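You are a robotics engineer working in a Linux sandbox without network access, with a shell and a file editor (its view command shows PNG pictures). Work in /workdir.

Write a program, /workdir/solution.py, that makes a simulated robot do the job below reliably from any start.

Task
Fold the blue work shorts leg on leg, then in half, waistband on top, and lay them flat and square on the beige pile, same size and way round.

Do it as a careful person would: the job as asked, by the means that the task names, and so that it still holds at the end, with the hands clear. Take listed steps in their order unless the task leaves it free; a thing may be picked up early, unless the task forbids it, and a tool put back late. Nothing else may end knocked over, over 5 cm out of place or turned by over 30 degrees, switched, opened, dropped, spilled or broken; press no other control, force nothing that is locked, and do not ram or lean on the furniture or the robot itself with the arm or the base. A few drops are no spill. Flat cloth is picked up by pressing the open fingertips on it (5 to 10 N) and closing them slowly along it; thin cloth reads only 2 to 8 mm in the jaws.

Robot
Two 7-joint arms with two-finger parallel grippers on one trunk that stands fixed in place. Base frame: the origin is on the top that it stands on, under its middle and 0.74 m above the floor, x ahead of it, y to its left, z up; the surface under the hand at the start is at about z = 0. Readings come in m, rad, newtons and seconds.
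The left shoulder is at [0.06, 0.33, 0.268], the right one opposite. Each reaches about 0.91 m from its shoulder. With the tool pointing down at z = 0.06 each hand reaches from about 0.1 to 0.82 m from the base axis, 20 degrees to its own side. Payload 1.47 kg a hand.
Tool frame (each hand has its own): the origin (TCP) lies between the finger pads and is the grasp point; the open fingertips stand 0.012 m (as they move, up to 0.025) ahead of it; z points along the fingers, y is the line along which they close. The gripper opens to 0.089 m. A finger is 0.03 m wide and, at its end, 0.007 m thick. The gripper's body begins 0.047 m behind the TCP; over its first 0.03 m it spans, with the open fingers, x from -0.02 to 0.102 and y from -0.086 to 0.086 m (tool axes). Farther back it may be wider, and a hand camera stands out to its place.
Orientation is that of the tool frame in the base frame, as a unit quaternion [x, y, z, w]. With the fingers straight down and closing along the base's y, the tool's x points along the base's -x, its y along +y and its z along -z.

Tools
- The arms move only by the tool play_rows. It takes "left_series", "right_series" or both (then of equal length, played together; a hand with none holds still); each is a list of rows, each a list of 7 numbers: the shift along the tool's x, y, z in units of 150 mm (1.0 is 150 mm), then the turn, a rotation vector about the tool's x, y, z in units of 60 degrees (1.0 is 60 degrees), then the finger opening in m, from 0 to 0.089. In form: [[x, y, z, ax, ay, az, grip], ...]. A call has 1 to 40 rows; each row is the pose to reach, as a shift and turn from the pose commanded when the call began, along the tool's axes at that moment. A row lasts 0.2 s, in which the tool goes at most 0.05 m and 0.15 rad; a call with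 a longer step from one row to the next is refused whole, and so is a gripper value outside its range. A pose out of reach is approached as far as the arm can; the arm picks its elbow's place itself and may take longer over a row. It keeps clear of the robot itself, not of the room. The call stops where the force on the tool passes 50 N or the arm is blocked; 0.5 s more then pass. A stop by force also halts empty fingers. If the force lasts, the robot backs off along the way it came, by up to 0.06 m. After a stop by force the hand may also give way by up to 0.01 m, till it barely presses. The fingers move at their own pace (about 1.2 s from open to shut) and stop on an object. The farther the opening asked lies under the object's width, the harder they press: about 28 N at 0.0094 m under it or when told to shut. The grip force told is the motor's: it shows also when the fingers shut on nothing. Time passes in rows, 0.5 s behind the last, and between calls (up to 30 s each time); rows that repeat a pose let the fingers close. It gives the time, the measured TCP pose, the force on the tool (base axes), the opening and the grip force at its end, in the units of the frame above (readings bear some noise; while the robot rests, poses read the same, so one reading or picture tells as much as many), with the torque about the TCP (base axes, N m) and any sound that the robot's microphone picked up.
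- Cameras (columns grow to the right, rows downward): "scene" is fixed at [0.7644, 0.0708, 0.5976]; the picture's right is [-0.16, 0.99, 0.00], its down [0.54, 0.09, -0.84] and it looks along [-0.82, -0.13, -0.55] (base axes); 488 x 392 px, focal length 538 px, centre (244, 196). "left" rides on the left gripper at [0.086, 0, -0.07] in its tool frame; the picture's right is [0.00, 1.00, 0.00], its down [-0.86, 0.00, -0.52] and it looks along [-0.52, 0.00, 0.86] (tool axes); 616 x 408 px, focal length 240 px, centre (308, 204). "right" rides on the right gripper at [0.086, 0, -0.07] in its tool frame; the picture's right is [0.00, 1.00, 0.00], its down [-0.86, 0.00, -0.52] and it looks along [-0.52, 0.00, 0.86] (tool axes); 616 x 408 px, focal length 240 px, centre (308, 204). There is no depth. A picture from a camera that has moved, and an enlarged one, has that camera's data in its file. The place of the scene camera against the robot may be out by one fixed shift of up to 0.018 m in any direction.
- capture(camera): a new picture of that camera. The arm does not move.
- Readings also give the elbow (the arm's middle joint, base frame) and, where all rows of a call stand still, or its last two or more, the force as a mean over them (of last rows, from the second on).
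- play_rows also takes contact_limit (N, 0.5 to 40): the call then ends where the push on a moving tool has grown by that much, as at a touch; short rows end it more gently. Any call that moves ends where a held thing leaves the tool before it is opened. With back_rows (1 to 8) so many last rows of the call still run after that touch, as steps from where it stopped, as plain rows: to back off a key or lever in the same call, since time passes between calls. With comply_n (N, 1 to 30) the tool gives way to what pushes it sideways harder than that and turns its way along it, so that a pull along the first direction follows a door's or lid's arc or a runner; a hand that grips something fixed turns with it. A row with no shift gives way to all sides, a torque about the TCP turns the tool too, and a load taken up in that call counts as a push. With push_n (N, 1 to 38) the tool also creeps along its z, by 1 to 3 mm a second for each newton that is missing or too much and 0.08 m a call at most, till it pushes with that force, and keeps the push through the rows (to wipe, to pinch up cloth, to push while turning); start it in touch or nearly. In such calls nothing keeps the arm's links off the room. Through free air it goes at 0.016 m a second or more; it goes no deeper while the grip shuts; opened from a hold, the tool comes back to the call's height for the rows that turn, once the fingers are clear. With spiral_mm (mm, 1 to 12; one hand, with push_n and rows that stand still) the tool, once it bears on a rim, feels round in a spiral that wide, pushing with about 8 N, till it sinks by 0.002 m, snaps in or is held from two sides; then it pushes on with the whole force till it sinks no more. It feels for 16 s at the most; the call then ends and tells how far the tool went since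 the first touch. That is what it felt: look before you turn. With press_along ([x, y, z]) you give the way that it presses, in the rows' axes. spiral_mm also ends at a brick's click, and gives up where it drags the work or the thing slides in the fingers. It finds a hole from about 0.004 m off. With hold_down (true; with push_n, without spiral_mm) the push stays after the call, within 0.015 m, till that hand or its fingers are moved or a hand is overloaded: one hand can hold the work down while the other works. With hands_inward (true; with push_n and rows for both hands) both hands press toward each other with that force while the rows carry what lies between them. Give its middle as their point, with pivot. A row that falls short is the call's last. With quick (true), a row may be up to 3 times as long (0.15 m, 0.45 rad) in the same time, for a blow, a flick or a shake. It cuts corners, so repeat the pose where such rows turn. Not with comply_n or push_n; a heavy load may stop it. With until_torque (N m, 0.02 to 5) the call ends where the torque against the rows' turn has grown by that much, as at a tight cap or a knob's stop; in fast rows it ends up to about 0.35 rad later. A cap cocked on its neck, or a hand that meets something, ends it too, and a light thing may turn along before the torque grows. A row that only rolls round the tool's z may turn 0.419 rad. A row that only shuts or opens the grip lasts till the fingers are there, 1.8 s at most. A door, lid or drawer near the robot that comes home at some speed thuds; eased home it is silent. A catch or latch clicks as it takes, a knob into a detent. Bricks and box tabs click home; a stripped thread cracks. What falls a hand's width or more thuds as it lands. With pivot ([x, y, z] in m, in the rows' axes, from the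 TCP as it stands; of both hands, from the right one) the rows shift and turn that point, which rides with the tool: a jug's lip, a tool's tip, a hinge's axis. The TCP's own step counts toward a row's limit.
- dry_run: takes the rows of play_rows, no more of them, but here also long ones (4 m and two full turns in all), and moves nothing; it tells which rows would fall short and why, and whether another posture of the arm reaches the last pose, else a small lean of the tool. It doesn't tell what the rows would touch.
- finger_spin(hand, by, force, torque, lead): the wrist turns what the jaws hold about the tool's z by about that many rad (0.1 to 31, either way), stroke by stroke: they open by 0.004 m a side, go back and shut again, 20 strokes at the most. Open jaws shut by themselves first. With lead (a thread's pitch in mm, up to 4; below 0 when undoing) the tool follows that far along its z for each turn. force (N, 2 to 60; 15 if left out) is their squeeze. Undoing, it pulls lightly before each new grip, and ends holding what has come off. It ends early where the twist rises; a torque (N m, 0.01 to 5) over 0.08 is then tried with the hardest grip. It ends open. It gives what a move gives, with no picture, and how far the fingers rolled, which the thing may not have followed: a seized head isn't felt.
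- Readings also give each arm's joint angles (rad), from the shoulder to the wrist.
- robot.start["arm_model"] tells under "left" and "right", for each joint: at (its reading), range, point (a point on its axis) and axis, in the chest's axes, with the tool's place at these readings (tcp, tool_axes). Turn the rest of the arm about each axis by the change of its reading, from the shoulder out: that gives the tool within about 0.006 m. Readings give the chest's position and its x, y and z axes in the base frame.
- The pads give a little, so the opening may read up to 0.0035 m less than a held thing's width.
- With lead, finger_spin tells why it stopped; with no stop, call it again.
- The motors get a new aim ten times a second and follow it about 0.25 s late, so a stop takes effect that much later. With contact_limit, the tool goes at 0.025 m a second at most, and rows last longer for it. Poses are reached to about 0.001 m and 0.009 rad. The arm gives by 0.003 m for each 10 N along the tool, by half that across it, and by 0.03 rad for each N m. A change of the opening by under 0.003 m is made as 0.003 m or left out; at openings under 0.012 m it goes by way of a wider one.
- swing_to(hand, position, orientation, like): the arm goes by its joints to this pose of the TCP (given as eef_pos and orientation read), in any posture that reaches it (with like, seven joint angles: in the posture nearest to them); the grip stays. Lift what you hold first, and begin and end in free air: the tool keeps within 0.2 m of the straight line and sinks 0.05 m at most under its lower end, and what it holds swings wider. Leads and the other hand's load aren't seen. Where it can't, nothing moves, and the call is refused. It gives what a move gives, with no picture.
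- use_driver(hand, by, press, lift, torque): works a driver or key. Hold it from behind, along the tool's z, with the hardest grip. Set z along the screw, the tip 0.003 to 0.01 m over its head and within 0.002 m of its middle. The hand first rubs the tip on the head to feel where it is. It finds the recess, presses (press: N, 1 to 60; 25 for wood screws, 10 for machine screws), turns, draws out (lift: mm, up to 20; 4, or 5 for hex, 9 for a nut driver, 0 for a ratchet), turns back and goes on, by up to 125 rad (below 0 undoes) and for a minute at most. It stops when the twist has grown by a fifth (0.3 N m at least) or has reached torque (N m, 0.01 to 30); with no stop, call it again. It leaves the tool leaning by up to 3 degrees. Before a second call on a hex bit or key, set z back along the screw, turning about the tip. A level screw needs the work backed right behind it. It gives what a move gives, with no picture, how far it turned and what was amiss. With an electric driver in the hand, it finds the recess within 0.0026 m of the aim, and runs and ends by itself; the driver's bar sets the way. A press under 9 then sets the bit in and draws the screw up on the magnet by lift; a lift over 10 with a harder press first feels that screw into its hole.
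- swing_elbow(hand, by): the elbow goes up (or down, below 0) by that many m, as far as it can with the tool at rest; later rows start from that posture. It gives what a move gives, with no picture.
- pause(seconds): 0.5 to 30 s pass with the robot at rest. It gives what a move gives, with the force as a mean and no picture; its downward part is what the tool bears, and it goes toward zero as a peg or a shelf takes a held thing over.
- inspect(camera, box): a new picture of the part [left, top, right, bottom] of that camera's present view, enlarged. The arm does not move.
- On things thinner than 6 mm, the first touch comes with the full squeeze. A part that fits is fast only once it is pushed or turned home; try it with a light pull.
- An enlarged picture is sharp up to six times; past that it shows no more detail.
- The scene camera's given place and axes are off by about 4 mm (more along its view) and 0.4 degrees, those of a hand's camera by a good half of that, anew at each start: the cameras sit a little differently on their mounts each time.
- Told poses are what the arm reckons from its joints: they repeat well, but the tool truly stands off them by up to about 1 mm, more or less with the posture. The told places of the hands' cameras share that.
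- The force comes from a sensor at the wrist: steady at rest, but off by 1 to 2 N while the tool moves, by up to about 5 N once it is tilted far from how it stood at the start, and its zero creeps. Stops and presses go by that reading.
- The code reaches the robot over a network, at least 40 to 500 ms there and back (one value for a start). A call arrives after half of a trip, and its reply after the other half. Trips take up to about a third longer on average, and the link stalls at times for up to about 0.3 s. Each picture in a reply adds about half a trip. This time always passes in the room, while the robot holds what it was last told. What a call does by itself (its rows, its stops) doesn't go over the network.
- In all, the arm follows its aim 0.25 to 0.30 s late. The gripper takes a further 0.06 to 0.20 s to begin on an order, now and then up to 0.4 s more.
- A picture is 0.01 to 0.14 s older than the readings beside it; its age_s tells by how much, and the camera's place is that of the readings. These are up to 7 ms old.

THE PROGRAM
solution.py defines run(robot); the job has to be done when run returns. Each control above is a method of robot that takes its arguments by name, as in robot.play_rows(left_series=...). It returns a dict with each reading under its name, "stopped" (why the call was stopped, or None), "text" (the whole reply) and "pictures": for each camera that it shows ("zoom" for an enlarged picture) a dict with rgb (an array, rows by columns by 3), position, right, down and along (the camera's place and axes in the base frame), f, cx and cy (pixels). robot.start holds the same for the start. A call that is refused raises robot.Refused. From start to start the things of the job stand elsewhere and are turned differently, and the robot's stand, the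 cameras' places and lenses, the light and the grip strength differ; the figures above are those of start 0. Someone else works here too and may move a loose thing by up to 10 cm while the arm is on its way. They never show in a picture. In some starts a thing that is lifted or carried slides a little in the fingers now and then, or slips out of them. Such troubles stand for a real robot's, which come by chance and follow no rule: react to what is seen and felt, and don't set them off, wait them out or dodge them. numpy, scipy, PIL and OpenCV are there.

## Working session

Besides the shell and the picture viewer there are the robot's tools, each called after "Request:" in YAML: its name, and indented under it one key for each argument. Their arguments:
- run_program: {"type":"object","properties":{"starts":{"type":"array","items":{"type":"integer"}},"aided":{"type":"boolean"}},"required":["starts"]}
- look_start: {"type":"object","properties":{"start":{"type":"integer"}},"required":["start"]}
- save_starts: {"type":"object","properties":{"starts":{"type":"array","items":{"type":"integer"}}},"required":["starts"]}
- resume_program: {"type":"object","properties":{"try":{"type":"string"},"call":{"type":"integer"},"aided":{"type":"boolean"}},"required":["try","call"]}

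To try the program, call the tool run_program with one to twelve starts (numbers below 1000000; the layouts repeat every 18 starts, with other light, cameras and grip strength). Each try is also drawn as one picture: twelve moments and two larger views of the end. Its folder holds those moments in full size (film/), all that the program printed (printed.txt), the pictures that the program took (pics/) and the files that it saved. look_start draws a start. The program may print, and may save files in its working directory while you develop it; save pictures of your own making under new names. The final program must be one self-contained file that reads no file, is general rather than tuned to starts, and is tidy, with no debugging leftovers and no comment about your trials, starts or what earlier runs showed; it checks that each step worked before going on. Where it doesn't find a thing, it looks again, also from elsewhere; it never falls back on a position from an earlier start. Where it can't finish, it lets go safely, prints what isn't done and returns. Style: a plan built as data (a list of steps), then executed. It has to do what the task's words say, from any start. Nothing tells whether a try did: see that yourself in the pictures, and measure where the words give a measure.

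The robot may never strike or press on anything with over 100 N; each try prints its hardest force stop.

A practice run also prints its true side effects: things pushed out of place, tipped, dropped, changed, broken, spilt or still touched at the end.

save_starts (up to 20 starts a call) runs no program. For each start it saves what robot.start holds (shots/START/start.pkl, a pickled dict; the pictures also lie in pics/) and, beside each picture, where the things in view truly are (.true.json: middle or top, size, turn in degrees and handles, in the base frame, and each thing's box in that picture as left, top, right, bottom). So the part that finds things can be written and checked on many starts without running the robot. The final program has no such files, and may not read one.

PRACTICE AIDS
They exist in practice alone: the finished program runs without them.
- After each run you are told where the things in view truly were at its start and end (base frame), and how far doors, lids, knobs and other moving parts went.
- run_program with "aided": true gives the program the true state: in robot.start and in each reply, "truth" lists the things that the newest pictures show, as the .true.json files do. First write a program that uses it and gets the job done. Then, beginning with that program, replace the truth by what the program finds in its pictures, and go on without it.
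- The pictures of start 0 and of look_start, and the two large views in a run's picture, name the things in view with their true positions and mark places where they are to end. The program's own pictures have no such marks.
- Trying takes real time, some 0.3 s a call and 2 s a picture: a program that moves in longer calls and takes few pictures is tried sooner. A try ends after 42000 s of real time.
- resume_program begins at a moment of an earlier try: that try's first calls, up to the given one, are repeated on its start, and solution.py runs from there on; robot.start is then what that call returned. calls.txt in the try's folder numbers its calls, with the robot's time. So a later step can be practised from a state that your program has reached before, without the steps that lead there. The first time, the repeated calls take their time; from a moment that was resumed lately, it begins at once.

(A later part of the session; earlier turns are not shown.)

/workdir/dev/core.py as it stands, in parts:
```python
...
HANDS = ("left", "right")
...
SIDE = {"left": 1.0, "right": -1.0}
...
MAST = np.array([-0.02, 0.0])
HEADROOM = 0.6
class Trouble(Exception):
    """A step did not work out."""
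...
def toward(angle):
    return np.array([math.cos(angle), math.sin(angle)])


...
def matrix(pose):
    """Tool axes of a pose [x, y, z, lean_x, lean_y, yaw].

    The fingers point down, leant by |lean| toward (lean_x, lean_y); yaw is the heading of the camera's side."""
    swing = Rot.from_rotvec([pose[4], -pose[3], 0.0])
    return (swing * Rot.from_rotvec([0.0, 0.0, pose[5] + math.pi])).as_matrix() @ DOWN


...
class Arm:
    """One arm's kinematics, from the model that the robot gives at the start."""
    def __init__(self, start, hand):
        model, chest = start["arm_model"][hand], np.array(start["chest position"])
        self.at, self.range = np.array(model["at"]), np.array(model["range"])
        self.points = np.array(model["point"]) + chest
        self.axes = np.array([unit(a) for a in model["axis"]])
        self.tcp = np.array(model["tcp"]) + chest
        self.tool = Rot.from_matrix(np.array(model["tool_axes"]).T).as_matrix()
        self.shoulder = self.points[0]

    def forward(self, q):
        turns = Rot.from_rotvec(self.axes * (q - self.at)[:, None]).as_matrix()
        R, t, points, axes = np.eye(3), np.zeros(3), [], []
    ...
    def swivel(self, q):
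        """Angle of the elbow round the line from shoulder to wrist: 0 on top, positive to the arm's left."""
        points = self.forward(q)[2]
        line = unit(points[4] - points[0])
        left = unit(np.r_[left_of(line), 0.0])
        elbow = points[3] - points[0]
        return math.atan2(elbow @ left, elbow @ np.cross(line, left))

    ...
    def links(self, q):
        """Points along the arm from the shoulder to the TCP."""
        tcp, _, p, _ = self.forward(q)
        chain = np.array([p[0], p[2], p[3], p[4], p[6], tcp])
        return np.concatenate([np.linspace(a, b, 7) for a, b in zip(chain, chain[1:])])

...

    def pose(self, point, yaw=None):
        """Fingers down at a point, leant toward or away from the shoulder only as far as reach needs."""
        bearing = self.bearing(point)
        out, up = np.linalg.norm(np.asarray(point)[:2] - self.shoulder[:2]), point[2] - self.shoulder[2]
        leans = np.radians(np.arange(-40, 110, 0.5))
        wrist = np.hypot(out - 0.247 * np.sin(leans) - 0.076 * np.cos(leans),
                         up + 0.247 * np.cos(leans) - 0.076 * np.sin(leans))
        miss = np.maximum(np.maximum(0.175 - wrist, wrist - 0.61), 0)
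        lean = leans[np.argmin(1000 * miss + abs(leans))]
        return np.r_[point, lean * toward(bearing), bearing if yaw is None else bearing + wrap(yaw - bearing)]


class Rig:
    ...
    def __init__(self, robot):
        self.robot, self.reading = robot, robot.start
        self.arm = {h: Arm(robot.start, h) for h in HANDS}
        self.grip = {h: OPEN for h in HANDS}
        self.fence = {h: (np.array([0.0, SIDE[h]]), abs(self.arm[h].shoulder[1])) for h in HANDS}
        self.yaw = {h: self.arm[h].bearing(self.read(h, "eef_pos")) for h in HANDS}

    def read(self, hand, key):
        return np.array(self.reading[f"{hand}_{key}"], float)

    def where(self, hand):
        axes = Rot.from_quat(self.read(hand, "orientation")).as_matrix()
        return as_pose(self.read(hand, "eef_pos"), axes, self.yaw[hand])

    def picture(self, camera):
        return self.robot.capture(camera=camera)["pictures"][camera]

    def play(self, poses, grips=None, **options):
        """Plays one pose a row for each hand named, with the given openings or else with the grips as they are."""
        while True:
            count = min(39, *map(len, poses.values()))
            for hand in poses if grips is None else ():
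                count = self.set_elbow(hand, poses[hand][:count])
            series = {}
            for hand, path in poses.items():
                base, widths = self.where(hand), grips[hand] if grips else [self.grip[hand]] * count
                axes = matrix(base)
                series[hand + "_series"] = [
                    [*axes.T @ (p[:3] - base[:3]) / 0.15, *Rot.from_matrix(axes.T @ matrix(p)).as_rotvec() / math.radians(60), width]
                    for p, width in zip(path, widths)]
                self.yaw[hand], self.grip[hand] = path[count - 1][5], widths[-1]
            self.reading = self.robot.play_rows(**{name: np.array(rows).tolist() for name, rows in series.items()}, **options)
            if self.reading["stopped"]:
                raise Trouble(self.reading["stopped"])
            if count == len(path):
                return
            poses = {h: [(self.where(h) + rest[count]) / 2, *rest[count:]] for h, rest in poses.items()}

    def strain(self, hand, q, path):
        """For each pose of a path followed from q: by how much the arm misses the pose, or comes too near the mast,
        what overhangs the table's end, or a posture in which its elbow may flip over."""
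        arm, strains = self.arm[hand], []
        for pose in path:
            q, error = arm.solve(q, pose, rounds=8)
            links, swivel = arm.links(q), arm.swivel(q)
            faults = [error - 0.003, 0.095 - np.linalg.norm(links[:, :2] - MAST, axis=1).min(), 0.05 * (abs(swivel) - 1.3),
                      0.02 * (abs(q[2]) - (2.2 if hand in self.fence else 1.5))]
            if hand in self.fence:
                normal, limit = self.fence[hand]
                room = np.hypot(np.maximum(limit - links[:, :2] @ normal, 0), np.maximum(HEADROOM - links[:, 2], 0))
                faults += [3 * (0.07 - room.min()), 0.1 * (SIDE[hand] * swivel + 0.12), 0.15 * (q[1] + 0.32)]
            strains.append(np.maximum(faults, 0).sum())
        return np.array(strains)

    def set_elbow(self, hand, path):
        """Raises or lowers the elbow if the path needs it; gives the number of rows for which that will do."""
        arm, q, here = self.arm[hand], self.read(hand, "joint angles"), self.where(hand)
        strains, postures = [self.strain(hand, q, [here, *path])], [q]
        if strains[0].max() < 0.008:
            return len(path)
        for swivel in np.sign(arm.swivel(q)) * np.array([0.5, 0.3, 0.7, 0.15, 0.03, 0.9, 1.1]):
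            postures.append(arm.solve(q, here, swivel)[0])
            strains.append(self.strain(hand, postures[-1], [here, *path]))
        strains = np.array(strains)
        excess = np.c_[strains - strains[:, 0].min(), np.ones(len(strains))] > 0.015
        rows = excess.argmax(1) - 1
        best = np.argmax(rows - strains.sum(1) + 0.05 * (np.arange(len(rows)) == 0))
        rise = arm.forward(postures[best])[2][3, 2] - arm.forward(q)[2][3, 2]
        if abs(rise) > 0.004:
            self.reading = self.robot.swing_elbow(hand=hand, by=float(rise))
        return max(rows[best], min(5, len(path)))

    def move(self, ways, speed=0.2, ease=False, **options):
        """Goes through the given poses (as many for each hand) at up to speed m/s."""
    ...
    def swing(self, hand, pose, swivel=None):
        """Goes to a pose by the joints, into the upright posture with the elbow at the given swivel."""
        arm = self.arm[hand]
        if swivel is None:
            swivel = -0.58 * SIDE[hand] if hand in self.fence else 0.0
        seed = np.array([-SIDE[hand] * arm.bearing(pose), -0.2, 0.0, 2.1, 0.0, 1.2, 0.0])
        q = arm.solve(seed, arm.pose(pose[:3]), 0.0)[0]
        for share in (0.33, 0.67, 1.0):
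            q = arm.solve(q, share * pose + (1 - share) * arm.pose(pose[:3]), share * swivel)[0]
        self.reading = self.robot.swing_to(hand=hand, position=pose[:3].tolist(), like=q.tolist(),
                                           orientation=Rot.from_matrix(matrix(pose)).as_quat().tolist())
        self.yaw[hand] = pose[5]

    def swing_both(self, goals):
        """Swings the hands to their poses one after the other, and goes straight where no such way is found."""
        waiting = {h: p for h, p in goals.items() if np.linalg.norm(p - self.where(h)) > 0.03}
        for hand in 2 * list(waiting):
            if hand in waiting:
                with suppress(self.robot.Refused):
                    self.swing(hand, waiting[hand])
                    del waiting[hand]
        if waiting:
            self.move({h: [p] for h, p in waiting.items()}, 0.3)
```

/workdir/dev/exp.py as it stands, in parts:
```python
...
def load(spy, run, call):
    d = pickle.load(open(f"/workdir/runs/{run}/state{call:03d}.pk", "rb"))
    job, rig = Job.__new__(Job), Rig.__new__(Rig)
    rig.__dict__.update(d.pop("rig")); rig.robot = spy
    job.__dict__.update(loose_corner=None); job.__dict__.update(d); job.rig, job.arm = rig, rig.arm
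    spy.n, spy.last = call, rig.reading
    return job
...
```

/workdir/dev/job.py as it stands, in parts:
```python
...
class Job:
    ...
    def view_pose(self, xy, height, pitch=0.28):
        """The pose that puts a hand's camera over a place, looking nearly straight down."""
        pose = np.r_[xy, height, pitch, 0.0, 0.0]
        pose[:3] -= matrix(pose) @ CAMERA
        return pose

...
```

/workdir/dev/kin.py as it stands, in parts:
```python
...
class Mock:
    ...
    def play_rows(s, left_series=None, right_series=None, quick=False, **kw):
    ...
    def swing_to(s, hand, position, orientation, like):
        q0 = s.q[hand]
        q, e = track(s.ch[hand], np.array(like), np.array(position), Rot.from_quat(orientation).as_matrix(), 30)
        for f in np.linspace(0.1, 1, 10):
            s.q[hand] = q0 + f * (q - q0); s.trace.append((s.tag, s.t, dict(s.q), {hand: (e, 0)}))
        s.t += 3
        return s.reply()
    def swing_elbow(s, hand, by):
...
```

View /tmp/m.png

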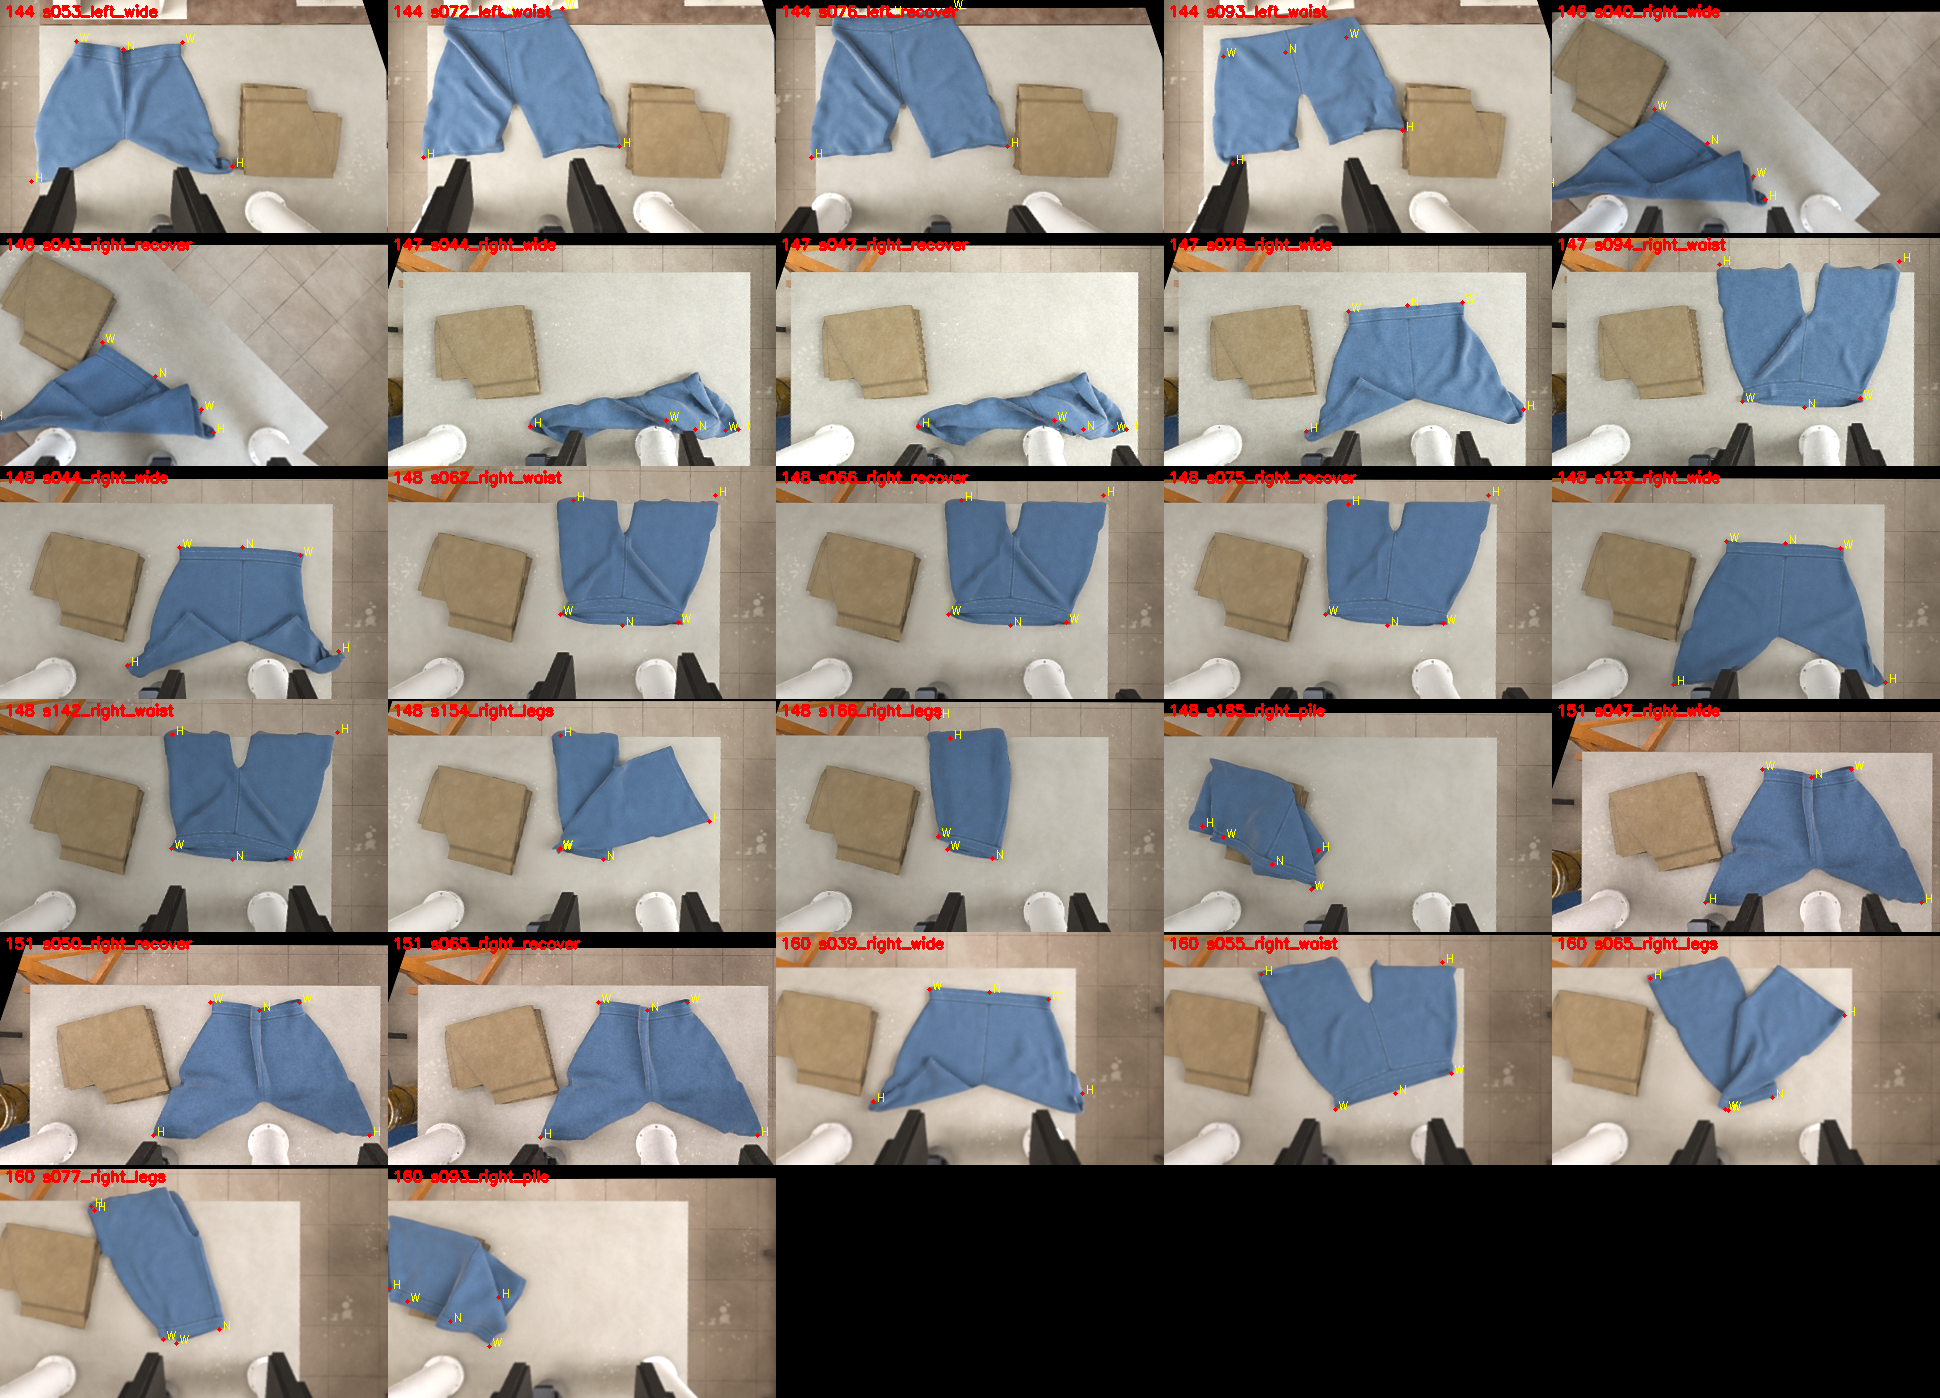

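```bash
cd /workdir; diff <(sed -n '/def lay_by_waist/,/def check_result/p' dev/old/v012/job.py) <(sed -n '/def lay_by_waist/,/def check_result/p' dev/job.py); grep -v "\]   \.\|\] pic\|tip1\|survey\|stretch\|\] end" runs/012_start127/log.txt | cut -c1-220; FREE=1 YR="(-0.7,0.5)" COLS=5 python3 dev/tops.py 012 "t_wide,t_waist,t_legs,t_pile,t_fold" 0.0031
```

```text
2,4c2,4
<         hips = self.find_hips()
<         ways = {h: unit(hips.axis - self.diagonal * SIDE[h] * hips.across) for h in HANDS}
<         self.pinch({h: (hips.at((0.018, SIDE[h] * (WAIST - 0.018))), ways[h]) for h in HANDS}, self.waist_width)
---
>         rig, hips = self.rig, self.find_hips()
>         points = {h: hips.at(self.waist_corner(hips, s) + (0.016, -0.016 * s)) for h, s in SIDE.items()}
>         self.pinch({h: self.closing(h, p, hips.axis) for h, p in points.items()})
7,10c7,11
<         mover, other = ("right", "left") if seams > 0 else ("left", "right")
<         spots = [((0.02, -0.17), [mover], 8), ((0.02, 0.17), [mover], 4), ((0.25, -0.26), [mover], 4), ((0.43, 0.26), [mover], 0),
<                  ((0.25, 0.0), [mover], 8), ((0.26, 0.27), [other], 12)]
<         frame = self.place(0.0 if self.pile.axis[0] > 0 else math.pi, 0.17, fill(FLAT), [((s, w * seams), h, k) for (s, w), h, k in spots])
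---
>         self.mover = mover = "right" if seams > 0 else "left"
>         spots = [((0.02, -0.17), [mover], 8), ((0.02, 0.17), [mover], 4), ((0.25, -0.26), [mover], 4),
>                  ((0.43, 0.26), [mover], 0), ((0.26, 0.0), [mover], 8), ((0.26, 0.27), [OTHER[mover]], 12)]
>         frame = self.place(0.0 if self.pile.axis[0] > 0 else math.pi, 0.17, fill(FLAT),
>                            [((s, w * seams), hands, weight) for (s, w), hands, weight in spots])
12c13,15
<         self.lift(self.pair(frame, 0.2, half, height))
---
>         up, goal = {h: rig.where(h) + [0, 0, 0.08, 0, 0, 0] for h in HANDS}, self.pair(frame, 0.2, half, height)
>         via = {h: self.arm[h].pose([*(goal[h][:2] + up[h][:2]) / 2, 0.65 * height], (goal[h][5] + up[h][5]) / 2) for h in HANDS}
>         self.move_pairs([up, via, goal], 0.25)
15c18,19
<         self.lay(frame, half, LENGTH, self.sweep)
---
>         self.lay(frame, half, LENGTH)
>         self.release(HANDS, stroke=-0.04 * frame.axis)
24d27
<         self.mover = mover
31,32c34,35
<         self.pinch({hand: (tip + 0.018 * way, way)}, self.page_width)
<         start, end = rig.where(hand), goal + 0.024 * goal_way
---
>         self.pinch({hand: self.closing(hand, tip + 0.018 * way, way)})
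>         start, end = rig.where(hand), goal + 0.022 * goal_way
40c43,44
<             path.append(self.arm[hand].pose([*point, TIPS + 0.018 + 0.85 * radius * math.sin(math.pi * share)], start[5] + share * turn))
---
>             height = TIPS + 0.018 + 0.85 * radius * math.sin(math.pi * share) + share * self.floor(end)
>             path.append(self.arm[hand].pose([*point, height], start[5] + share * turn))
43c47
<         self.release([hand], sweep={hand: -self.sweep * goal_way} if self.sweep else None)
---
>         self.release([hand], stroke=-0.04 * goal_way)
46a51
>         """Turns one half over like a page: first its end of the waistband, then its hem."""
48c53,54
<         self.turn_over(shorts.at((0.018, -WAIST)), shorts.across, shorts.at((0.018, WAIST)), -shorts.across)
---
>         tip, goal = (shorts.at((0.018, self.waist_corner(shorts, side)[1])) for side in (-1, 1))
>         self.turn_over(tip, shorts.across, goal, -shorts.across)
54,55c60,61
<         self.note("strip", misfit, shorts.local(strip.origin), strip.angle - shorts.angle)
<         if misfit > self.strip_limit:
---
>         self.note("strip", misfit, strip and (shorts.local(strip.origin), strip.angle - shorts.angle))
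>         if misfit > 0.008:
61,62c67
<         rig, shorts, pile = self.rig, self.shorts, self.pile
<         line = FOLD - 0.017
---
>         shorts, pile, line = self.shorts, self.pile, FOLD - 0.005
66,70d70
<         ends = dict(zip((self.mover, OTHER[self.mover]), edges + [self.fold_inset, -self.fold_inset]))
<         way = shorts.axis if self.fold_along else shorts.across
<         self.pinch({h: (shorts.at((line, w)), way) for h, w in ends.items()}, self.fold_width, 0.012, self.fold_force)
<         self.keep_turns()
<         half = self.span() / 2
72c72,84
<         there = handed(pile.at((0.0, np.ptp(edges) / 2)), pile.angle)
---
>         there = handed(pile.at((0.0, edges.mean() - 0.002)), pile.angle)
>         half = np.ptp(edges) / 2 - 0.02
> 
>         def twist(hand):
>             return max(abs(wrap(heading(SIDE[hand] * f.across) - self.arm[hand].bearing(f.at((along, SIDE[hand] * half)))))
>                        for f, along in ((here, 0.0), (there, 0.0), (there, line)))
> 
>         # The cameras would meet between the hands, so the hand that can do it more easily turns its camera outward.
>         spots = {h: self.closing(h, here.at((0.0, s * half)), here.axis) for h, s in SIDE.items()}
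>         turned = min(HANDS, key=twist)
>         spots[turned] = spots[turned][0], heading(SIDE[turned] * here.across)
>         self.pinch(spots, 0.07, 0.012, 8, least=0.0058)
>         self.keep_turns()
74c86
<         self.move_pairs([self.pair(here, 0.0, half, top + line + 0.04)], 0.15, ease=True)
---
>         self.move_pairs([self.pair(here, 0.0, half, top + line + 0.04)], 0.15)
76,82c88,92
<         self.move_pairs([self.pair(there, -0.025, half, top + line + 0.03)], 0.15, ease=True)
<         self.note("hang", self.tension(there))
<         self.move_pairs([self.pair(there, s, half, top + h) for s, h in
<                          ((0.02, line - 0.03), (line - 0.04, 0.06), (line, 0.018))], 0.12, ease=True)
<         self.release(HANDS, sweep={h: self.fold_sweep * SIDE[h] * there.across for h in HANDS} if self.fold_sweep else None)
<         self.survey()
<         self.check_result()
---
>         self.move_pairs([self.pair(there, -0.025, half, top + line + 0.03)], 0.15)
>         self.note("there", self.tension(there))
>         way = ((0.02, line - 0.03), (FOLD - 0.055, 0.06), (FOLD - 0.015, 0.018))
>         self.move_pairs([self.pair(there, along, half, top + height) for along, height in way], 0.12)
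>         self.release(HANDS)
[0 t0.0] variant {'sweep': 0.0, 'fold_along': True, 'fold_inset': 0.02, 'fold_width': 0.07}
[0 t0.0] == round
[4 t8.5] round [0.251 0.12 ] [0.698 1.095] [0.229 0.224] -0.10050853236091939 1.0 [ 0.34 -0.11] {}
[5 t12.9] == hang
[9 t26.8] pinch {'right': (array([0.33 , 0.079, 0.032]), np.float64(6.7))}
[16 t40.0] tip2 [ 0.373 -0.039  0.265]
[18 t49.4] took 3.6
[18 t49.4] span 0.5090207657846584
[26 t66.2] tip2 [ 0.305 -0.164  0.195]
[28 t73.5] took 3.6
[28 t73.5] span 0.641819928017197
[28 t73.5] == wide
[28 t73.5] place 0.5800875114295999 [ 0.19  -0.165] 0.0
[40 t100.1] hips 0.002169448350033635 (array([ 0.511, -0.159]), np.float64(-3.082177747202074))
[40 t100.1] == waist
[40 t100.1] hips 0.002169448350033635 (array([ 0.511, -0.159]), np.float64(-3.082177747202074))
[43 t111.9] pinch {'left': (array([0.483, 0.006, 0.029]), np.float64(9.5)), 'right': (array([ 0.504, -0.329,  0.027]), np.float64(4.8))}
[43 t111.9] place 0.5114390949458695 [ 0.22 -0.18] 0.3490658503988659
[47 t121.0] hang
[56 t138.5] hips 0.0029930514583437692 (array([ 0.184, -0.195]), np.float64(0.3335401015503052))
[56 t138.5] covered 1.0
[56 t138.5] == legs
[59 t153.6] pinch {'right': (array([ 0.256, -0.348,  0.029]), np.float64(7.6))}
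[65 t165.6] hem [ 0.214 -0.257]
[69 t182.2] pinch {'right': (array([ 0.466, -0.35 ,  0.026]), np.float64(3.9))}
[76 t199.1] strip 0.0027785618312434336 [-0.008  0.006] -0.04622755268948486
[76 t199.1] == pile
[76 t199.1] edges [0.011 0.266]
[79 t214.0] pinch {'right': (array([ 0.407, -0.091,  0.03 ]), np.float64(7.3)), 'left': (array([0.346, 0.114, 0.03 ]), np.float64(7.6))}
[80 t217.7] hang -5.28767172053264
[82 t222.7] hang -1.6307873526241952
[90 t239.0] result [ 0.011  0.273 -0.012  0.295] 0.07206875 0.0067213123043150585
```

View /tmp/m.png

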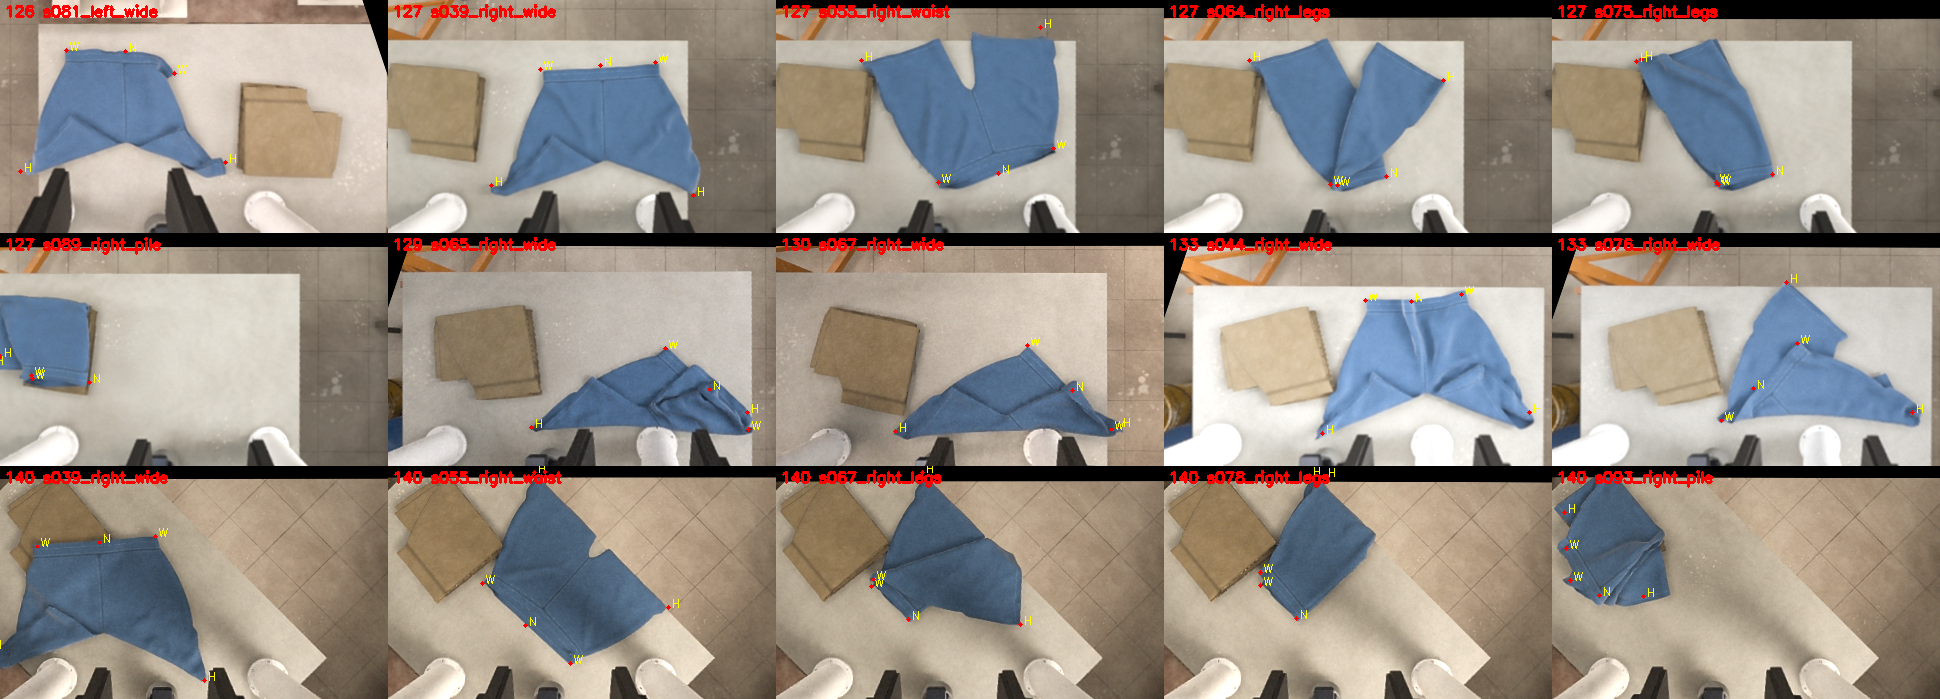

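```bash
cd /workdir; sed -n '/^\[70 /,/^\[76 /p' runs/013_start160/log.txt | cut -c1-420; sed -n '/^\[159 /,/^\[163 /p' runs/013_start148/log.txt | cut -c1-420; grep -n "diagonal\|waist_width\|page_width\|sweep" dev/old/v012/job.py | head; head -1 runs/012_start140/log.txt; python3 - <<'E'
import sys,pickle; sys.path.insert(0,'/workdir/dev')
from core import *
s=pickle.load(open('/workdir/shots/7/start.pkl','rb'))
a=Arm(s,'right'); print(a.range.T); 
tcp,tool,P,A=a.forward(np.zeros(7)); print(P.round(3),A.round(2),tcp)
for l in range(18):
    s=pickle.load(open(f'/workdir/shots/{l}/start.pkl','rb'))
    print(l,[ (np.round(s[h+'_joint angles'][:3],2), round(Arm(s,h).swivel(np.array(s[h+'_joint angles'])),2)) for h in HANDS])
E
```

```text
[70 t144.8]   . play_rows 5 r p[ 0.469 -0.387  0.027] F[-0.4, 1.3, 5.3] w0.0035 q[ 0.61  0.28 -0.71  2.45  0.38  0.5  -0.69] 
[70 t144.8]   .. right joints allow a turn about the tool's z of: [4.189, -2.618]
[70 t144.8] pinch {'right': (array([ 0.469, -0.387,  0.027]), array([-0.4,  1.3,  5.3]), np.float64(3.5))}
[71 t151.7]   . play_rows 31 r p[0.577 0.18  0.04 ] F[0.0, -0.8, 0.3] w0.0032 q[ 1.01  1.05 -0.4   1.09  0.43  0.9   1.07] 
[71 t151.7]   .. right joints allow a turn about the tool's z of: [2.094, -4.538]
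[72 t153.4]   . play_rows 1 r p[0.577 0.18  0.04 ] F[0.3, 0.0, 0.0] w0.0493 q[ 1.01  1.05 -0.4   1.09  0.43  0.9   1.07] 
[72 t153.4]   .. right joints allow a turn about the tool's z of: [2.094, -4.538]
[73 t154.8]   . play_rows 2 r p[0.595 0.215 0.039] F[-0.4, -1.2, 0.7] w0.0497 q[ 0.89  1.35 -0.38  0.5   0.39  1.16  1.19] 
[73 t154.8]   .. right joints allow a turn about the tool's z of: [1.92, -4.363]
[74 t156.2]   . play_rows 3 r p[0.595 0.213 0.107] F[0.0, -0.6, 0.1] w0.0497 q[ 0.86  1.29 -0.31  0.41  0.3   1.28  1.22] 
[74 t156.2]   .. right hand out of reach, approached as far as the arm can: row 3 (row 3: the arm is stretched; short by 0.034 m and 0.0 rad) | right joints allow a turn about the tool's z of: [1.745, -4.363]
[75 t157.7]   . swing_to  l p[0.367 0.327 0.384] F[0.1, -0.3, 0.0] w0.05 q[ 0.01 -0.75  0.    2.28  0.    1.39  0.01] 
[76 t160.7]   . swing_to  r p[ 0.328 -0.175  0.589] F[0.2, -0.3, -0.1] w0.0497 q[ 0.66 -0.41  0.01  1.41 -0.18  1.91  0.59] 
[159 t327.0]   . play_rows 5 r p[ 0.353 -0.479  0.027] F[1.1, 1.0, 5.3] w0.0044 q[ 0.34 -0.01 -0.81  2.77 -0.01  0.37 -0.11] 
[159 t327.0]   .. right joints allow a turn about the tool's z of: [3.142, -2.967]
[159 t327.0] pinch {'right': (array([ 0.353, -0.479,  0.027]), array([1.1, 1. , 5.3]), np.float64(4.4))}
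[160 t334.2]   . play_rows 32 r p[0.699 0.014 0.037] F[0.4, -0.3, -0.2] w0.0044 q[ 0.6   1.02 -0.18  1.1   0.2   0.87  1.26] 
[160 t334.2]   .. right joints allow a turn about the tool's z of: [1.92, -4.712]
[161 t335.9]   . play_rows 1 r p[0.699 0.014 0.037] F[0.5, 0.0, -0.1] w0.0499 q[ 0.6   1.02 -0.18  1.1   0.2   0.87  1.26] 
[161 t335.9]   .. right joints allow a turn about the tool's z of: [1.92, -4.712]
[162 t337.8]   . play_rows 2 r p[0.729 0.041 0.038] F[0.3, -0.2, 0.4] w0.0499 q[ 0.55  1.36 -0.17  0.46  0.18  1.16  1.33] 
[162 t337.8]   .. right joints allow a turn about the tool's z of: [1.745, -4.363]
[163 t339.1]   . play_rows 3 r p[0.728 0.04  0.084] F[0.4, 0.0, -0.4] w0.0499 q[ 0.54  1.33 -0.16  0.39  0.16  1.26  1.34] 
126:    def release(self, hands, width=0.05, sweep=None):
127:        """Opens the fingers; a sweep (hand -> shift) strokes flat what stood up between them."""
130:        if sweep:
131:            self.rig.move({h: [self.rig.where(h) + np.r_[shift, 0, 0, 0, 0]] for h, shift in sweep.items()}, 0.1)
326:    def lay(self, frame, half, depth, sweep):
335:        self.release(HANDS, sweep={h: -sweep * frame.axis for h in HANDS} if sweep else None)
355:        ways = {h: unit(hips.axis - self.diagonal * SIDE[h] * hips.across) for h in HANDS}
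356:        self.pinch({h: (hips.at((0.018, SIDE[h] * (WAIST - 0.018))), ways[h]) for h in HANDS}, self.waist_width)
367:        self.lay(frame, half, LENGTH, self.sweep)
383:        self.pinch({hand: (tip + 0.018 * way, way)}, self.page_width)
[0 t0.0] variant {'page_width': 0.04, 'waist_width': 0.04, 'fold_width': 0.04, 'fold_inset': 0.014, 'fold_sweep': 0.03}
[[-3.05433 -2.02458 -3.05433 -0.05236 -3.05433 -1.65806 -3.05433]
 [ 3.05433  2.05949  3.05433  3.15905  3.05433  3.10669  3.05433]]
[[ 0.06  -0.33   0.268]
 [ 0.06  -0.33   0.268]
 [ 0.06  -0.33   0.561]
 [ 0.113 -0.33   0.561]
 [ 0.035 -0.33   0.904]
 [ 0.035 -0.33   0.904]
 [-0.041 -0.33   1.001]] [[ 0.  0.  1.]
 [-0.  1.  0.]
 [ 0.  0.  1.]
 [-0.  1. -0.]
 [ 0.  0.  1.]
 [-0.  1. -0.]
 [ 0.  0.  1.]] [-0.04065558 -0.32997457  1.1504822 ]
0 [(array([ 1.07, -0.45, -0.4 ]), 0.27), (array([ 1.04, -0.45, -0.38]), -0.25)]
1 [(array([ 0.57, -0.18,  0.12]), -0.03), (array([ 1.33, -0.67, -0.81]), -0.66)]
2 [(array([ 0.44, -0.01,  0.14]), -0.0), (array([ 1.08, -0.69, -0.64]), -0.6)]
3 [(array([0.63, 0.2 , 0.09]), 0.02), (array([-1.53, -1.04,  0.71]), 1.23)]
4 [(array([0.55, 0.18, 0.17]), 0.04), (array([-1.06, -0.53,  0.64]), 0.44)]
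5 [(array([0.33, 0.38, 0.37]), 0.15), (array([-1.1 , -0.41,  0.48]), 0.27)]
6 [(array([0.66, 0.44, 0.13]), 0.06), (array([-1.14, -0.35,  0.68]), 0.28)]
7 [(array([0.55, 0.18, 0.17]), 0.04), (array([-1.19, -0.31,  0.77]), 0.27)]
8 [(array([0.55, 0.23, 0.21]), 0.06), (array([-0.95, -0.51,  0.28]), 0.22)]
9 [(array([0.44, 0.19, 0.3 ]), 0.07), (array([-1.25, -0.42,  0.72]), 0.4)]
10 [(array([ 0.74, -0.12,  0.19]), -0.03), (array([-1.02, -0.53,  0.38]), 0.27)]
11 [(array([0.54, 0.21, 0.22]), 0.05), (array([-0.94, -0.7 ,  0.5 ]), 0.53)]
12 [(array([0.42, 0.13, 0.27]), 0.04), (array([-1.01, -0.41,  0.38]), 0.22)]
13 [(array([0.4 , 0.26, 0.3 ]), 0.09), (array([-0.99, -0.54,  0.37]), 0.31)]
14 [(array([ 0.83, -0.26, -0.16]), 0.05), (array([ 1.11, -0.69, -0.45]), -0.5)]
15 [(array([0.76, 0.08, 0.1 ]), 0.01), (array([-1.05, -0.53,  0.4 ]), 0.33)]
16 [(array([ 0.84, -0.27, -0.18]), 0.06), (array([ 1.25, -0.88, -0.68]), -0.93)]
17 [(array([0.6 , 0.19, 0.13]), 0.03), (array([-1.29, -0.36,  0.74]), 0.3)]
```

```bash
cd /workdir; python3 - <<'E'
import re
p='dev/core.py'; s=open(p).read()
s=s.replace('''        self.shoulder = self.points[0]

''','''        self.shoulder = self.points[0]
        self.overhang = None

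''')
s=s.replace('''    def pose(self, point, yaw=None):
        """Fingers down at a point, leant toward or away from the shoulder only as far as reach needs."""
        bearing = self.bearing(point)
        out, up = np.linalg.norm(np.asarray(point)[:2] - self.shoulder[:2]), point[2] - self.shoulder[2]
        leans = np.radians(np.arange(-40, 110, 0.5))
        wrist = np.hypot(out - 0.247 * np.sin(leans) - 0.076 * np.cos(leans),
                         up + 0.247 * np.cos(leans) - 0.076 * np.sin(leans))
        miss = np.maximum(np.maximum(0.175 - wrist, wrist - 0.61), 0)
        lean = leans[np.argmin(1000 * miss + abs(leans))]
''','''    def room(self, points):
        """How far points are from the space over the table's end in which furniture may hang."""
        if self.overhang is None:
            return np.full(len(points), np.inf)
        normal, limit = self.overhang
        return np.hypot(np.maximum(limit - points[:, :2] @ normal, 0), np.maximum(HEADROOM - points[:, 2], 0))

    def pose(self, point, yaw=None):
        """Fingers down at a point, leant toward or away from the shoulder only as far as reach and headroom need."""
        bearing = self.bearing(point)
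        leans = np.radians(np.arange(-40, 110, 0.5))[:, None]
        out, up = np.r_[toward(bearing), 0.0], np.array([0.0, 0.0, 1.0])
        back = point + 0.247 * (up * np.cos(leans) - out * np.sin(leans))
        wrist = np.linalg.norm(back - 0.076 * (out * np.cos(leans) + up * np.sin(leans)) - self.shoulder, axis=1)
        miss = np.maximum(np.maximum(0.175 - wrist, wrist - 0.61), 0) + 0.03 * np.maximum(0.075 - self.room(back), 0)
        lean = leans[np.argmin(1000 * miss + abs(leans[:, 0])), 0]
''')
s=s.replace('''        self.fence = {h: (np.array([0.0, SIDE[h]]), abs(self.arm[h].shoulder[1])) for h in HANDS}
''','''        self.tucked = set()
''')
s=s.replace('''    def picture(self, camera):''','''    def shifted(self, hand, shift):
        here = self.where(hand)
        return self.arm[hand].pose(here[:3] + shift, here[5])

    def take(self, reading):
        self.reading = reading
        if reading["stopped"]:
            raise Trouble(reading["stopped"])

    def picture(self, camera):''')
s=s.replace('''            self.reading = self.robot.play_rows(**{name: np.array(rows).tolist() for name, rows in series.items()}, **options)
            if self.reading["stopped"]:
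                raise Trouble(self.reading["stopped"])
''','''            self.take(self.robot.play_rows(**{name: np.array(rows).tolist() for name, rows in series.items()}, **options))
''')
s=s.replace('''                      0.02 * (abs(q[2]) - (2.2 if hand in self.fence else 1.5))]
            if hand in self.fence:
                normal, limit = self.fence[hand]
                room = np.hypot(np.maximum(limit - links[:, :2] @ normal, 0), np.maximum(HEADROOM - links[:, 2], 0))
                faults += [3 * (0.07 - room.min()), 0.1 * (SIDE[hand] * swivel + 0.12), 0.15 * (q[1] + 0.32)]
''','''                      0.02 * (abs(q[2]) - (2.2 if hand in self.tucked else 1.5))]
            if hand in self.tucked:
                faults += [3 * (0.07 - arm.room(links).min()), 0.1 * (SIDE[hand] * swivel + 0.12), 0.15 * (q[1] + 0.32)]
''')
s=s.replace('''            self.reading = self.robot.swing_elbow(hand=hand, by=float(rise))''','''            self.take(self.robot.swing_elbow(hand=hand, by=float(rise)))''')
s=s.replace('''            swivel = -0.58 * SIDE[hand] if hand in self.fence else 0.0''','''            swivel = -0.58 * SIDE[hand] if hand in self.tucked else 0.0''')
s=s.replace('''        self.reading = self.robot.swing_to(hand=hand, position=pose[:3].tolist(), like=q.tolist(),
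                                           orientation=Rot.from_matrix(matrix(pose)).as_quat().tolist())
        self.yaw[hand] = pose[5]
''','''        reading = self.robot.swing_to(hand=hand, position=pose[:3].tolist(), like=q.tolist(),
                                      orientation=Rot.from_matrix(matrix(pose)).as_quat().tolist())
        self.yaw[hand] = pose[5]
        self.take(reading)

    def tuck(self, hand):
        """Keeps the elbow inward from now on. An elbow that has to pass over the top for that does it with the arm
        pointing inward, where it stands out least."""
        arm, here = self.arm[hand], self.where(hand)
        if hand not in self.tucked and self.read(hand, "joint angles")[1] > 0:
            out, way = np.linalg.norm(here[:2] - arm.shoulder[:2]), toward(-1.2 * SIDE[hand])
            self.move({hand: [arm.pose([*arm.shoulder[:2] + out * way, here[2]], here[5] - 0.5 * SIDE[hand])]}, 0.4)
            with suppress(self.robot.Refused):
                self.swing(hand, arm.pose([*arm.shoulder[:2] + 0.36 * way, 0.38]), -0.75 * SIDE[hand])
        self.tucked.add(hand)
''')
open(p,'w').write(s)
E
cat > /tmp/tuck.py <<'E'
import sys; sys.path.insert(0,'/workdir/dev')
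from job import *
from kin import Mock
np.set_printoptions(precision=2,suppress=True,linewidth=200)
for l in map(int,sys.argv[1:]):
  for tuck in (0,1):
    m=Mock(l); j=Job(m); r=j.rig
    if tuck: r.tuck('left')
    r.tucked={'left','right'}
    r.swing('left',j.view_pose([0.43,0.16],0.57,0.3))
    worst=(0,)
    for tag,t,q,err in m.trace:
        tcp,tool,P,A=r.arm['left'].forward(q['left']); a=A[3]
        top=P[3,2]+0.05+0.08*abs(a[2])
        ext=P[3,1]+0.08*abs(a[1])+0.03*math.sqrt(1-a[1]**2)
        L=r.arm['left'].links(q['left']); Lr=r.arm['right'].links(q['right'])
        if len(sys.argv)==2: print(q['left'],P[3],P[4],tcp,round(top,3),round(ext,3), round(np.linalg.norm(L[:,:2]-MAST,axis=1).min(),2), round(np.linalg.norm(L[:,None]-Lr,axis=-1).min(),2))
        if top>0.595: worst=max(worst,(round(ext,3),))
    print(l,tuck,worst)
E
python3 /tmp/tuck.py 7; python3 /tmp/tuck.py 3 4 5 6 8 9 11 12 13 15 17
```

```text
[ 0.48  0.1   0.2   1.49 -0.01  1.52 -2.16] [0.13 0.28 0.55] [0.4  0.07 0.63] [0.46 0.02 0.38] 0.606 0.366 0.31 0.43
[ 0.41  0.01  0.22  1.54  0.01  1.53 -1.89] [0.11 0.3  0.56] [0.38 0.1  0.65] [0.45 0.04 0.4 ] 0.611 0.38 0.32 0.45
[ 0.34 -0.07  0.25  1.58  0.03  1.53 -1.62] [0.09 0.31 0.56] [0.37 0.12 0.66] [0.45 0.06 0.42] 0.615 0.391 0.32 0.46
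[ 0.26 -0.15  0.28  1.62  0.06  1.53 -1.35] [0.06 0.31 0.57] [0.35 0.14 0.67] [0.44 0.08 0.44] 0.619 0.398 0.31 0.48
[ 0.19 -0.23  0.31  1.67  0.08  1.53 -1.08] [0.04 0.32 0.56] [0.33 0.15 0.68] [0.43 0.1  0.45] 0.62 0.402 0.31 0.49
[ 0.12 -0.31  0.34  1.71  0.1   1.53 -0.81] [0.02 0.32 0.56] [0.31 0.17 0.69] [0.42 0.11 0.46] 0.62 0.403 0.3 0.49
[ 0.05 -0.39  0.36  1.76  0.12  1.53 -0.54] [-0.01  0.31  0.56] [0.29 0.17 0.69] [0.4  0.13 0.47] 0.619 0.4 0.29 0.5
[-0.02 -0.47  0.39  1.8   0.14  1.54 -0.27] [-0.03  0.31  0.55] [0.26 0.18 0.7 ] [0.39 0.14 0.48] 0.615 0.394 0.28 0.5
[-0.09 -0.55  0.42  1.84  0.16  1.54  0.  ] [-0.05  0.3   0.54] [0.24 0.18 0.7 ] [0.38 0.15 0.48] 0.61 0.384 0.27 0.49
[-0.16 -0.63  0.45  1.89  0.19  1.54  0.27] [-0.07  0.29  0.53] [0.23 0.18 0.69] [0.37 0.16 0.48] 0.603 0.372 0.25 0.48
7 0 (np.float64(0.403),)
[ 0.61  0.13  0.23  1.51 -0.03  1.51 -2.43] [0.13 0.27 0.55] [0.36 0.01 0.61] [ 0.41 -0.04  0.36] 0.604 0.345 0.29 0.35
[ 0.68  0.12  0.29  1.53 -0.03  1.51 -2.42] [0.12 0.27 0.55] [ 0.31 -0.02  0.61] [ 0.36 -0.08  0.36] 0.606 0.336 0.26 0.29
[ 0.76  0.13  0.35  1.51 -0.05  1.51 -2.41] [0.11 0.26 0.55] [ 0.27 -0.05  0.61] [ 0.3  -0.12  0.36] 0.606 0.319 0.23 0.24
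[ 0.84  0.19  0.42  1.45 -0.08  1.52 -2.39] [0.11 0.24 0.55] [ 0.23 -0.09  0.61] [ 0.25 -0.16  0.36] 0.603 0.294 0.2 0.18
[ 0.76  0.1   0.45  1.5  -0.02  1.54 -2.2 ] [0.1  0.26 0.55] [ 0.23 -0.06  0.63] [ 0.25 -0.14  0.38] 0.608 0.317 0.21 0.2
[ 0.67  0.02  0.49  1.55  0.03  1.55 -2.  ] [0.09 0.28 0.56] [ 0.22 -0.04  0.64] [ 0.24 -0.11  0.39] 0.611 0.338 0.21 0.22
[ 0.59 -0.07  0.53  1.6   0.08  1.57 -1.81] [0.07 0.29 0.56] [ 0.21 -0.01  0.65] [ 0.24 -0.09  0.41] 0.616 0.356 0.2 0.24
[ 0.51 -0.15  0.56  1.65  0.13  1.58 -1.62] [0.05 0.31 0.56] [0.2  0.01 0.66] [ 0.23 -0.08  0.41] 0.621 0.37 0.2 0.25
[ 0.43 -0.23  0.6   1.7   0.19  1.6  -1.43] [0.02 0.31 0.56] [0.19 0.02 0.66] [ 0.22 -0.06  0.42] 0.624 0.381 0.2 0.26
[ 0.35 -0.32  0.64  1.75  0.24  1.61 -1.23] [0.   0.32 0.56] [0.18 0.03 0.66] [ 0.21 -0.04  0.42] 0.625 0.388 0.19 0.27
[ 0.26 -0.4   0.68  1.8   0.29  1.63 -1.04] [-0.02  0.32  0.55] [0.16 0.04 0.66] [ 0.21 -0.03  0.41] 0.623 0.391 0.18 0.28
[ 0.18 -0.49  0.71  1.85  0.34  1.64 -0.85] [-0.05  0.31  0.55] [0.15 0.04 0.65] [ 0.2  -0.02  0.41] 0.62 0.389 0.17 0.28
[ 0.1  -0.57  0.75  1.91  0.4   1.66 -0.65] [-0.07  0.31  0.54] [0.14 0.05 0.64] [ 0.19 -0.01  0.39] 0.615 0.383 0.16 0.28
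[ 0.02 -0.66  0.79  1.96  0.45  1.67 -0.46] [-0.09  0.3   0.52] [0.13 0.05 0.63] [ 0.19 -0.01  0.38] 0.608 0.373 0.15 0.29
[-0.   -0.65  0.75  1.95  0.42  1.66 -0.39] [-0.09  0.29  0.52] [0.15 0.06 0.63] [0.21 0.   0.39] 0.607 0.373 0.16 0.3
[-0.02 -0.65  0.72  1.94  0.4   1.64 -0.31] [-0.09  0.29  0.53] [0.16 0.07 0.64] [0.23 0.02 0.4 ] 0.607 0.373 0.17 0.32
[-0.04 -0.65  0.69  1.94  0.37  1.63 -0.24] [-0.08  0.29  0.53] [0.17 0.08 0.65] [0.25 0.03 0.41] 0.607 0.373 0.18 0.34
[-0.05 -0.65  0.65  1.93  0.34  1.62 -0.17] [-0.08  0.29  0.53] [0.18 0.09 0.66] [0.27 0.04 0.42] 0.607 0.373 0.19 0.36
[-0.07 -0.64  0.62  1.92  0.32  1.6  -0.1 ] [-0.08  0.29  0.53] [0.19 0.11 0.66] [0.29 0.06 0.43] 0.606 0.373 0.21 0.39
[-0.09 -0.64  0.58  1.91  0.29  1.59 -0.02] [-0.08  0.29  0.53] [0.2  0.12 0.67] [0.31 0.08 0.44] 0.606 0.373 0.22 0.41
[-0.11 -0.64  0.55  1.91  0.26  1.58  0.05] [-0.07  0.29  0.53] [0.21 0.13 0.68] [0.33 0.1  0.45] 0.605 0.373 0.23 0.43
[-0.12 -0.64  0.52  1.9   0.24  1.56  0.12] [-0.07  0.29  0.53] [0.21 0.15 0.68] [0.34 0.12 0.46] 0.604 0.373 0.24 0.45
[-0.14 -0.63  0.48  1.89  0.21  1.55  0.2 ] [-0.07  0.29  0.53] [0.22 0.16 0.69] [0.36 0.14 0.47] 0.604 0.372 0.24 0.47
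[-0.16 -0.63  0.45  1.89  0.19  1.54  0.27] [-0.07  0.29  0.53] [0.23 0.18 0.69] [0.37 0.16 0.48] 0.603 0.372 0.25 0.48
7 1 (np.float64(0.391),)
3 0 (np.float64(0.406),)
3 1 (np.float64(0.393),)
4 0 (np.float64(0.403),)
4 1 (np.float64(0.39),)
5 0 (np.float64(0.394),)
5 1 (np.float64(0.382),)
6 0 (np.float64(0.401),)
6 1 (np.float64(0.389),)
8 0 (np.float64(0.401),)
8 1 (np.float64(0.389),)
9 0 (np.float64(0.398),)
9 1 (np.float64(0.386),)
11 0 (np.float64(0.401),)
11 1 (np.float64(0.389),)
12 0 (np.float64(0.4),)
12 1 (np.float64(0.387),)
13 0 (np.float64(0.397),)
13 1 (np.float64(0.384),)
15 0 (np.float64(0.41),)
15 1 (np.float64(0.398),)
17 0 (np.float64(0.404),)
17 1 (np.float64(0.392),)
```

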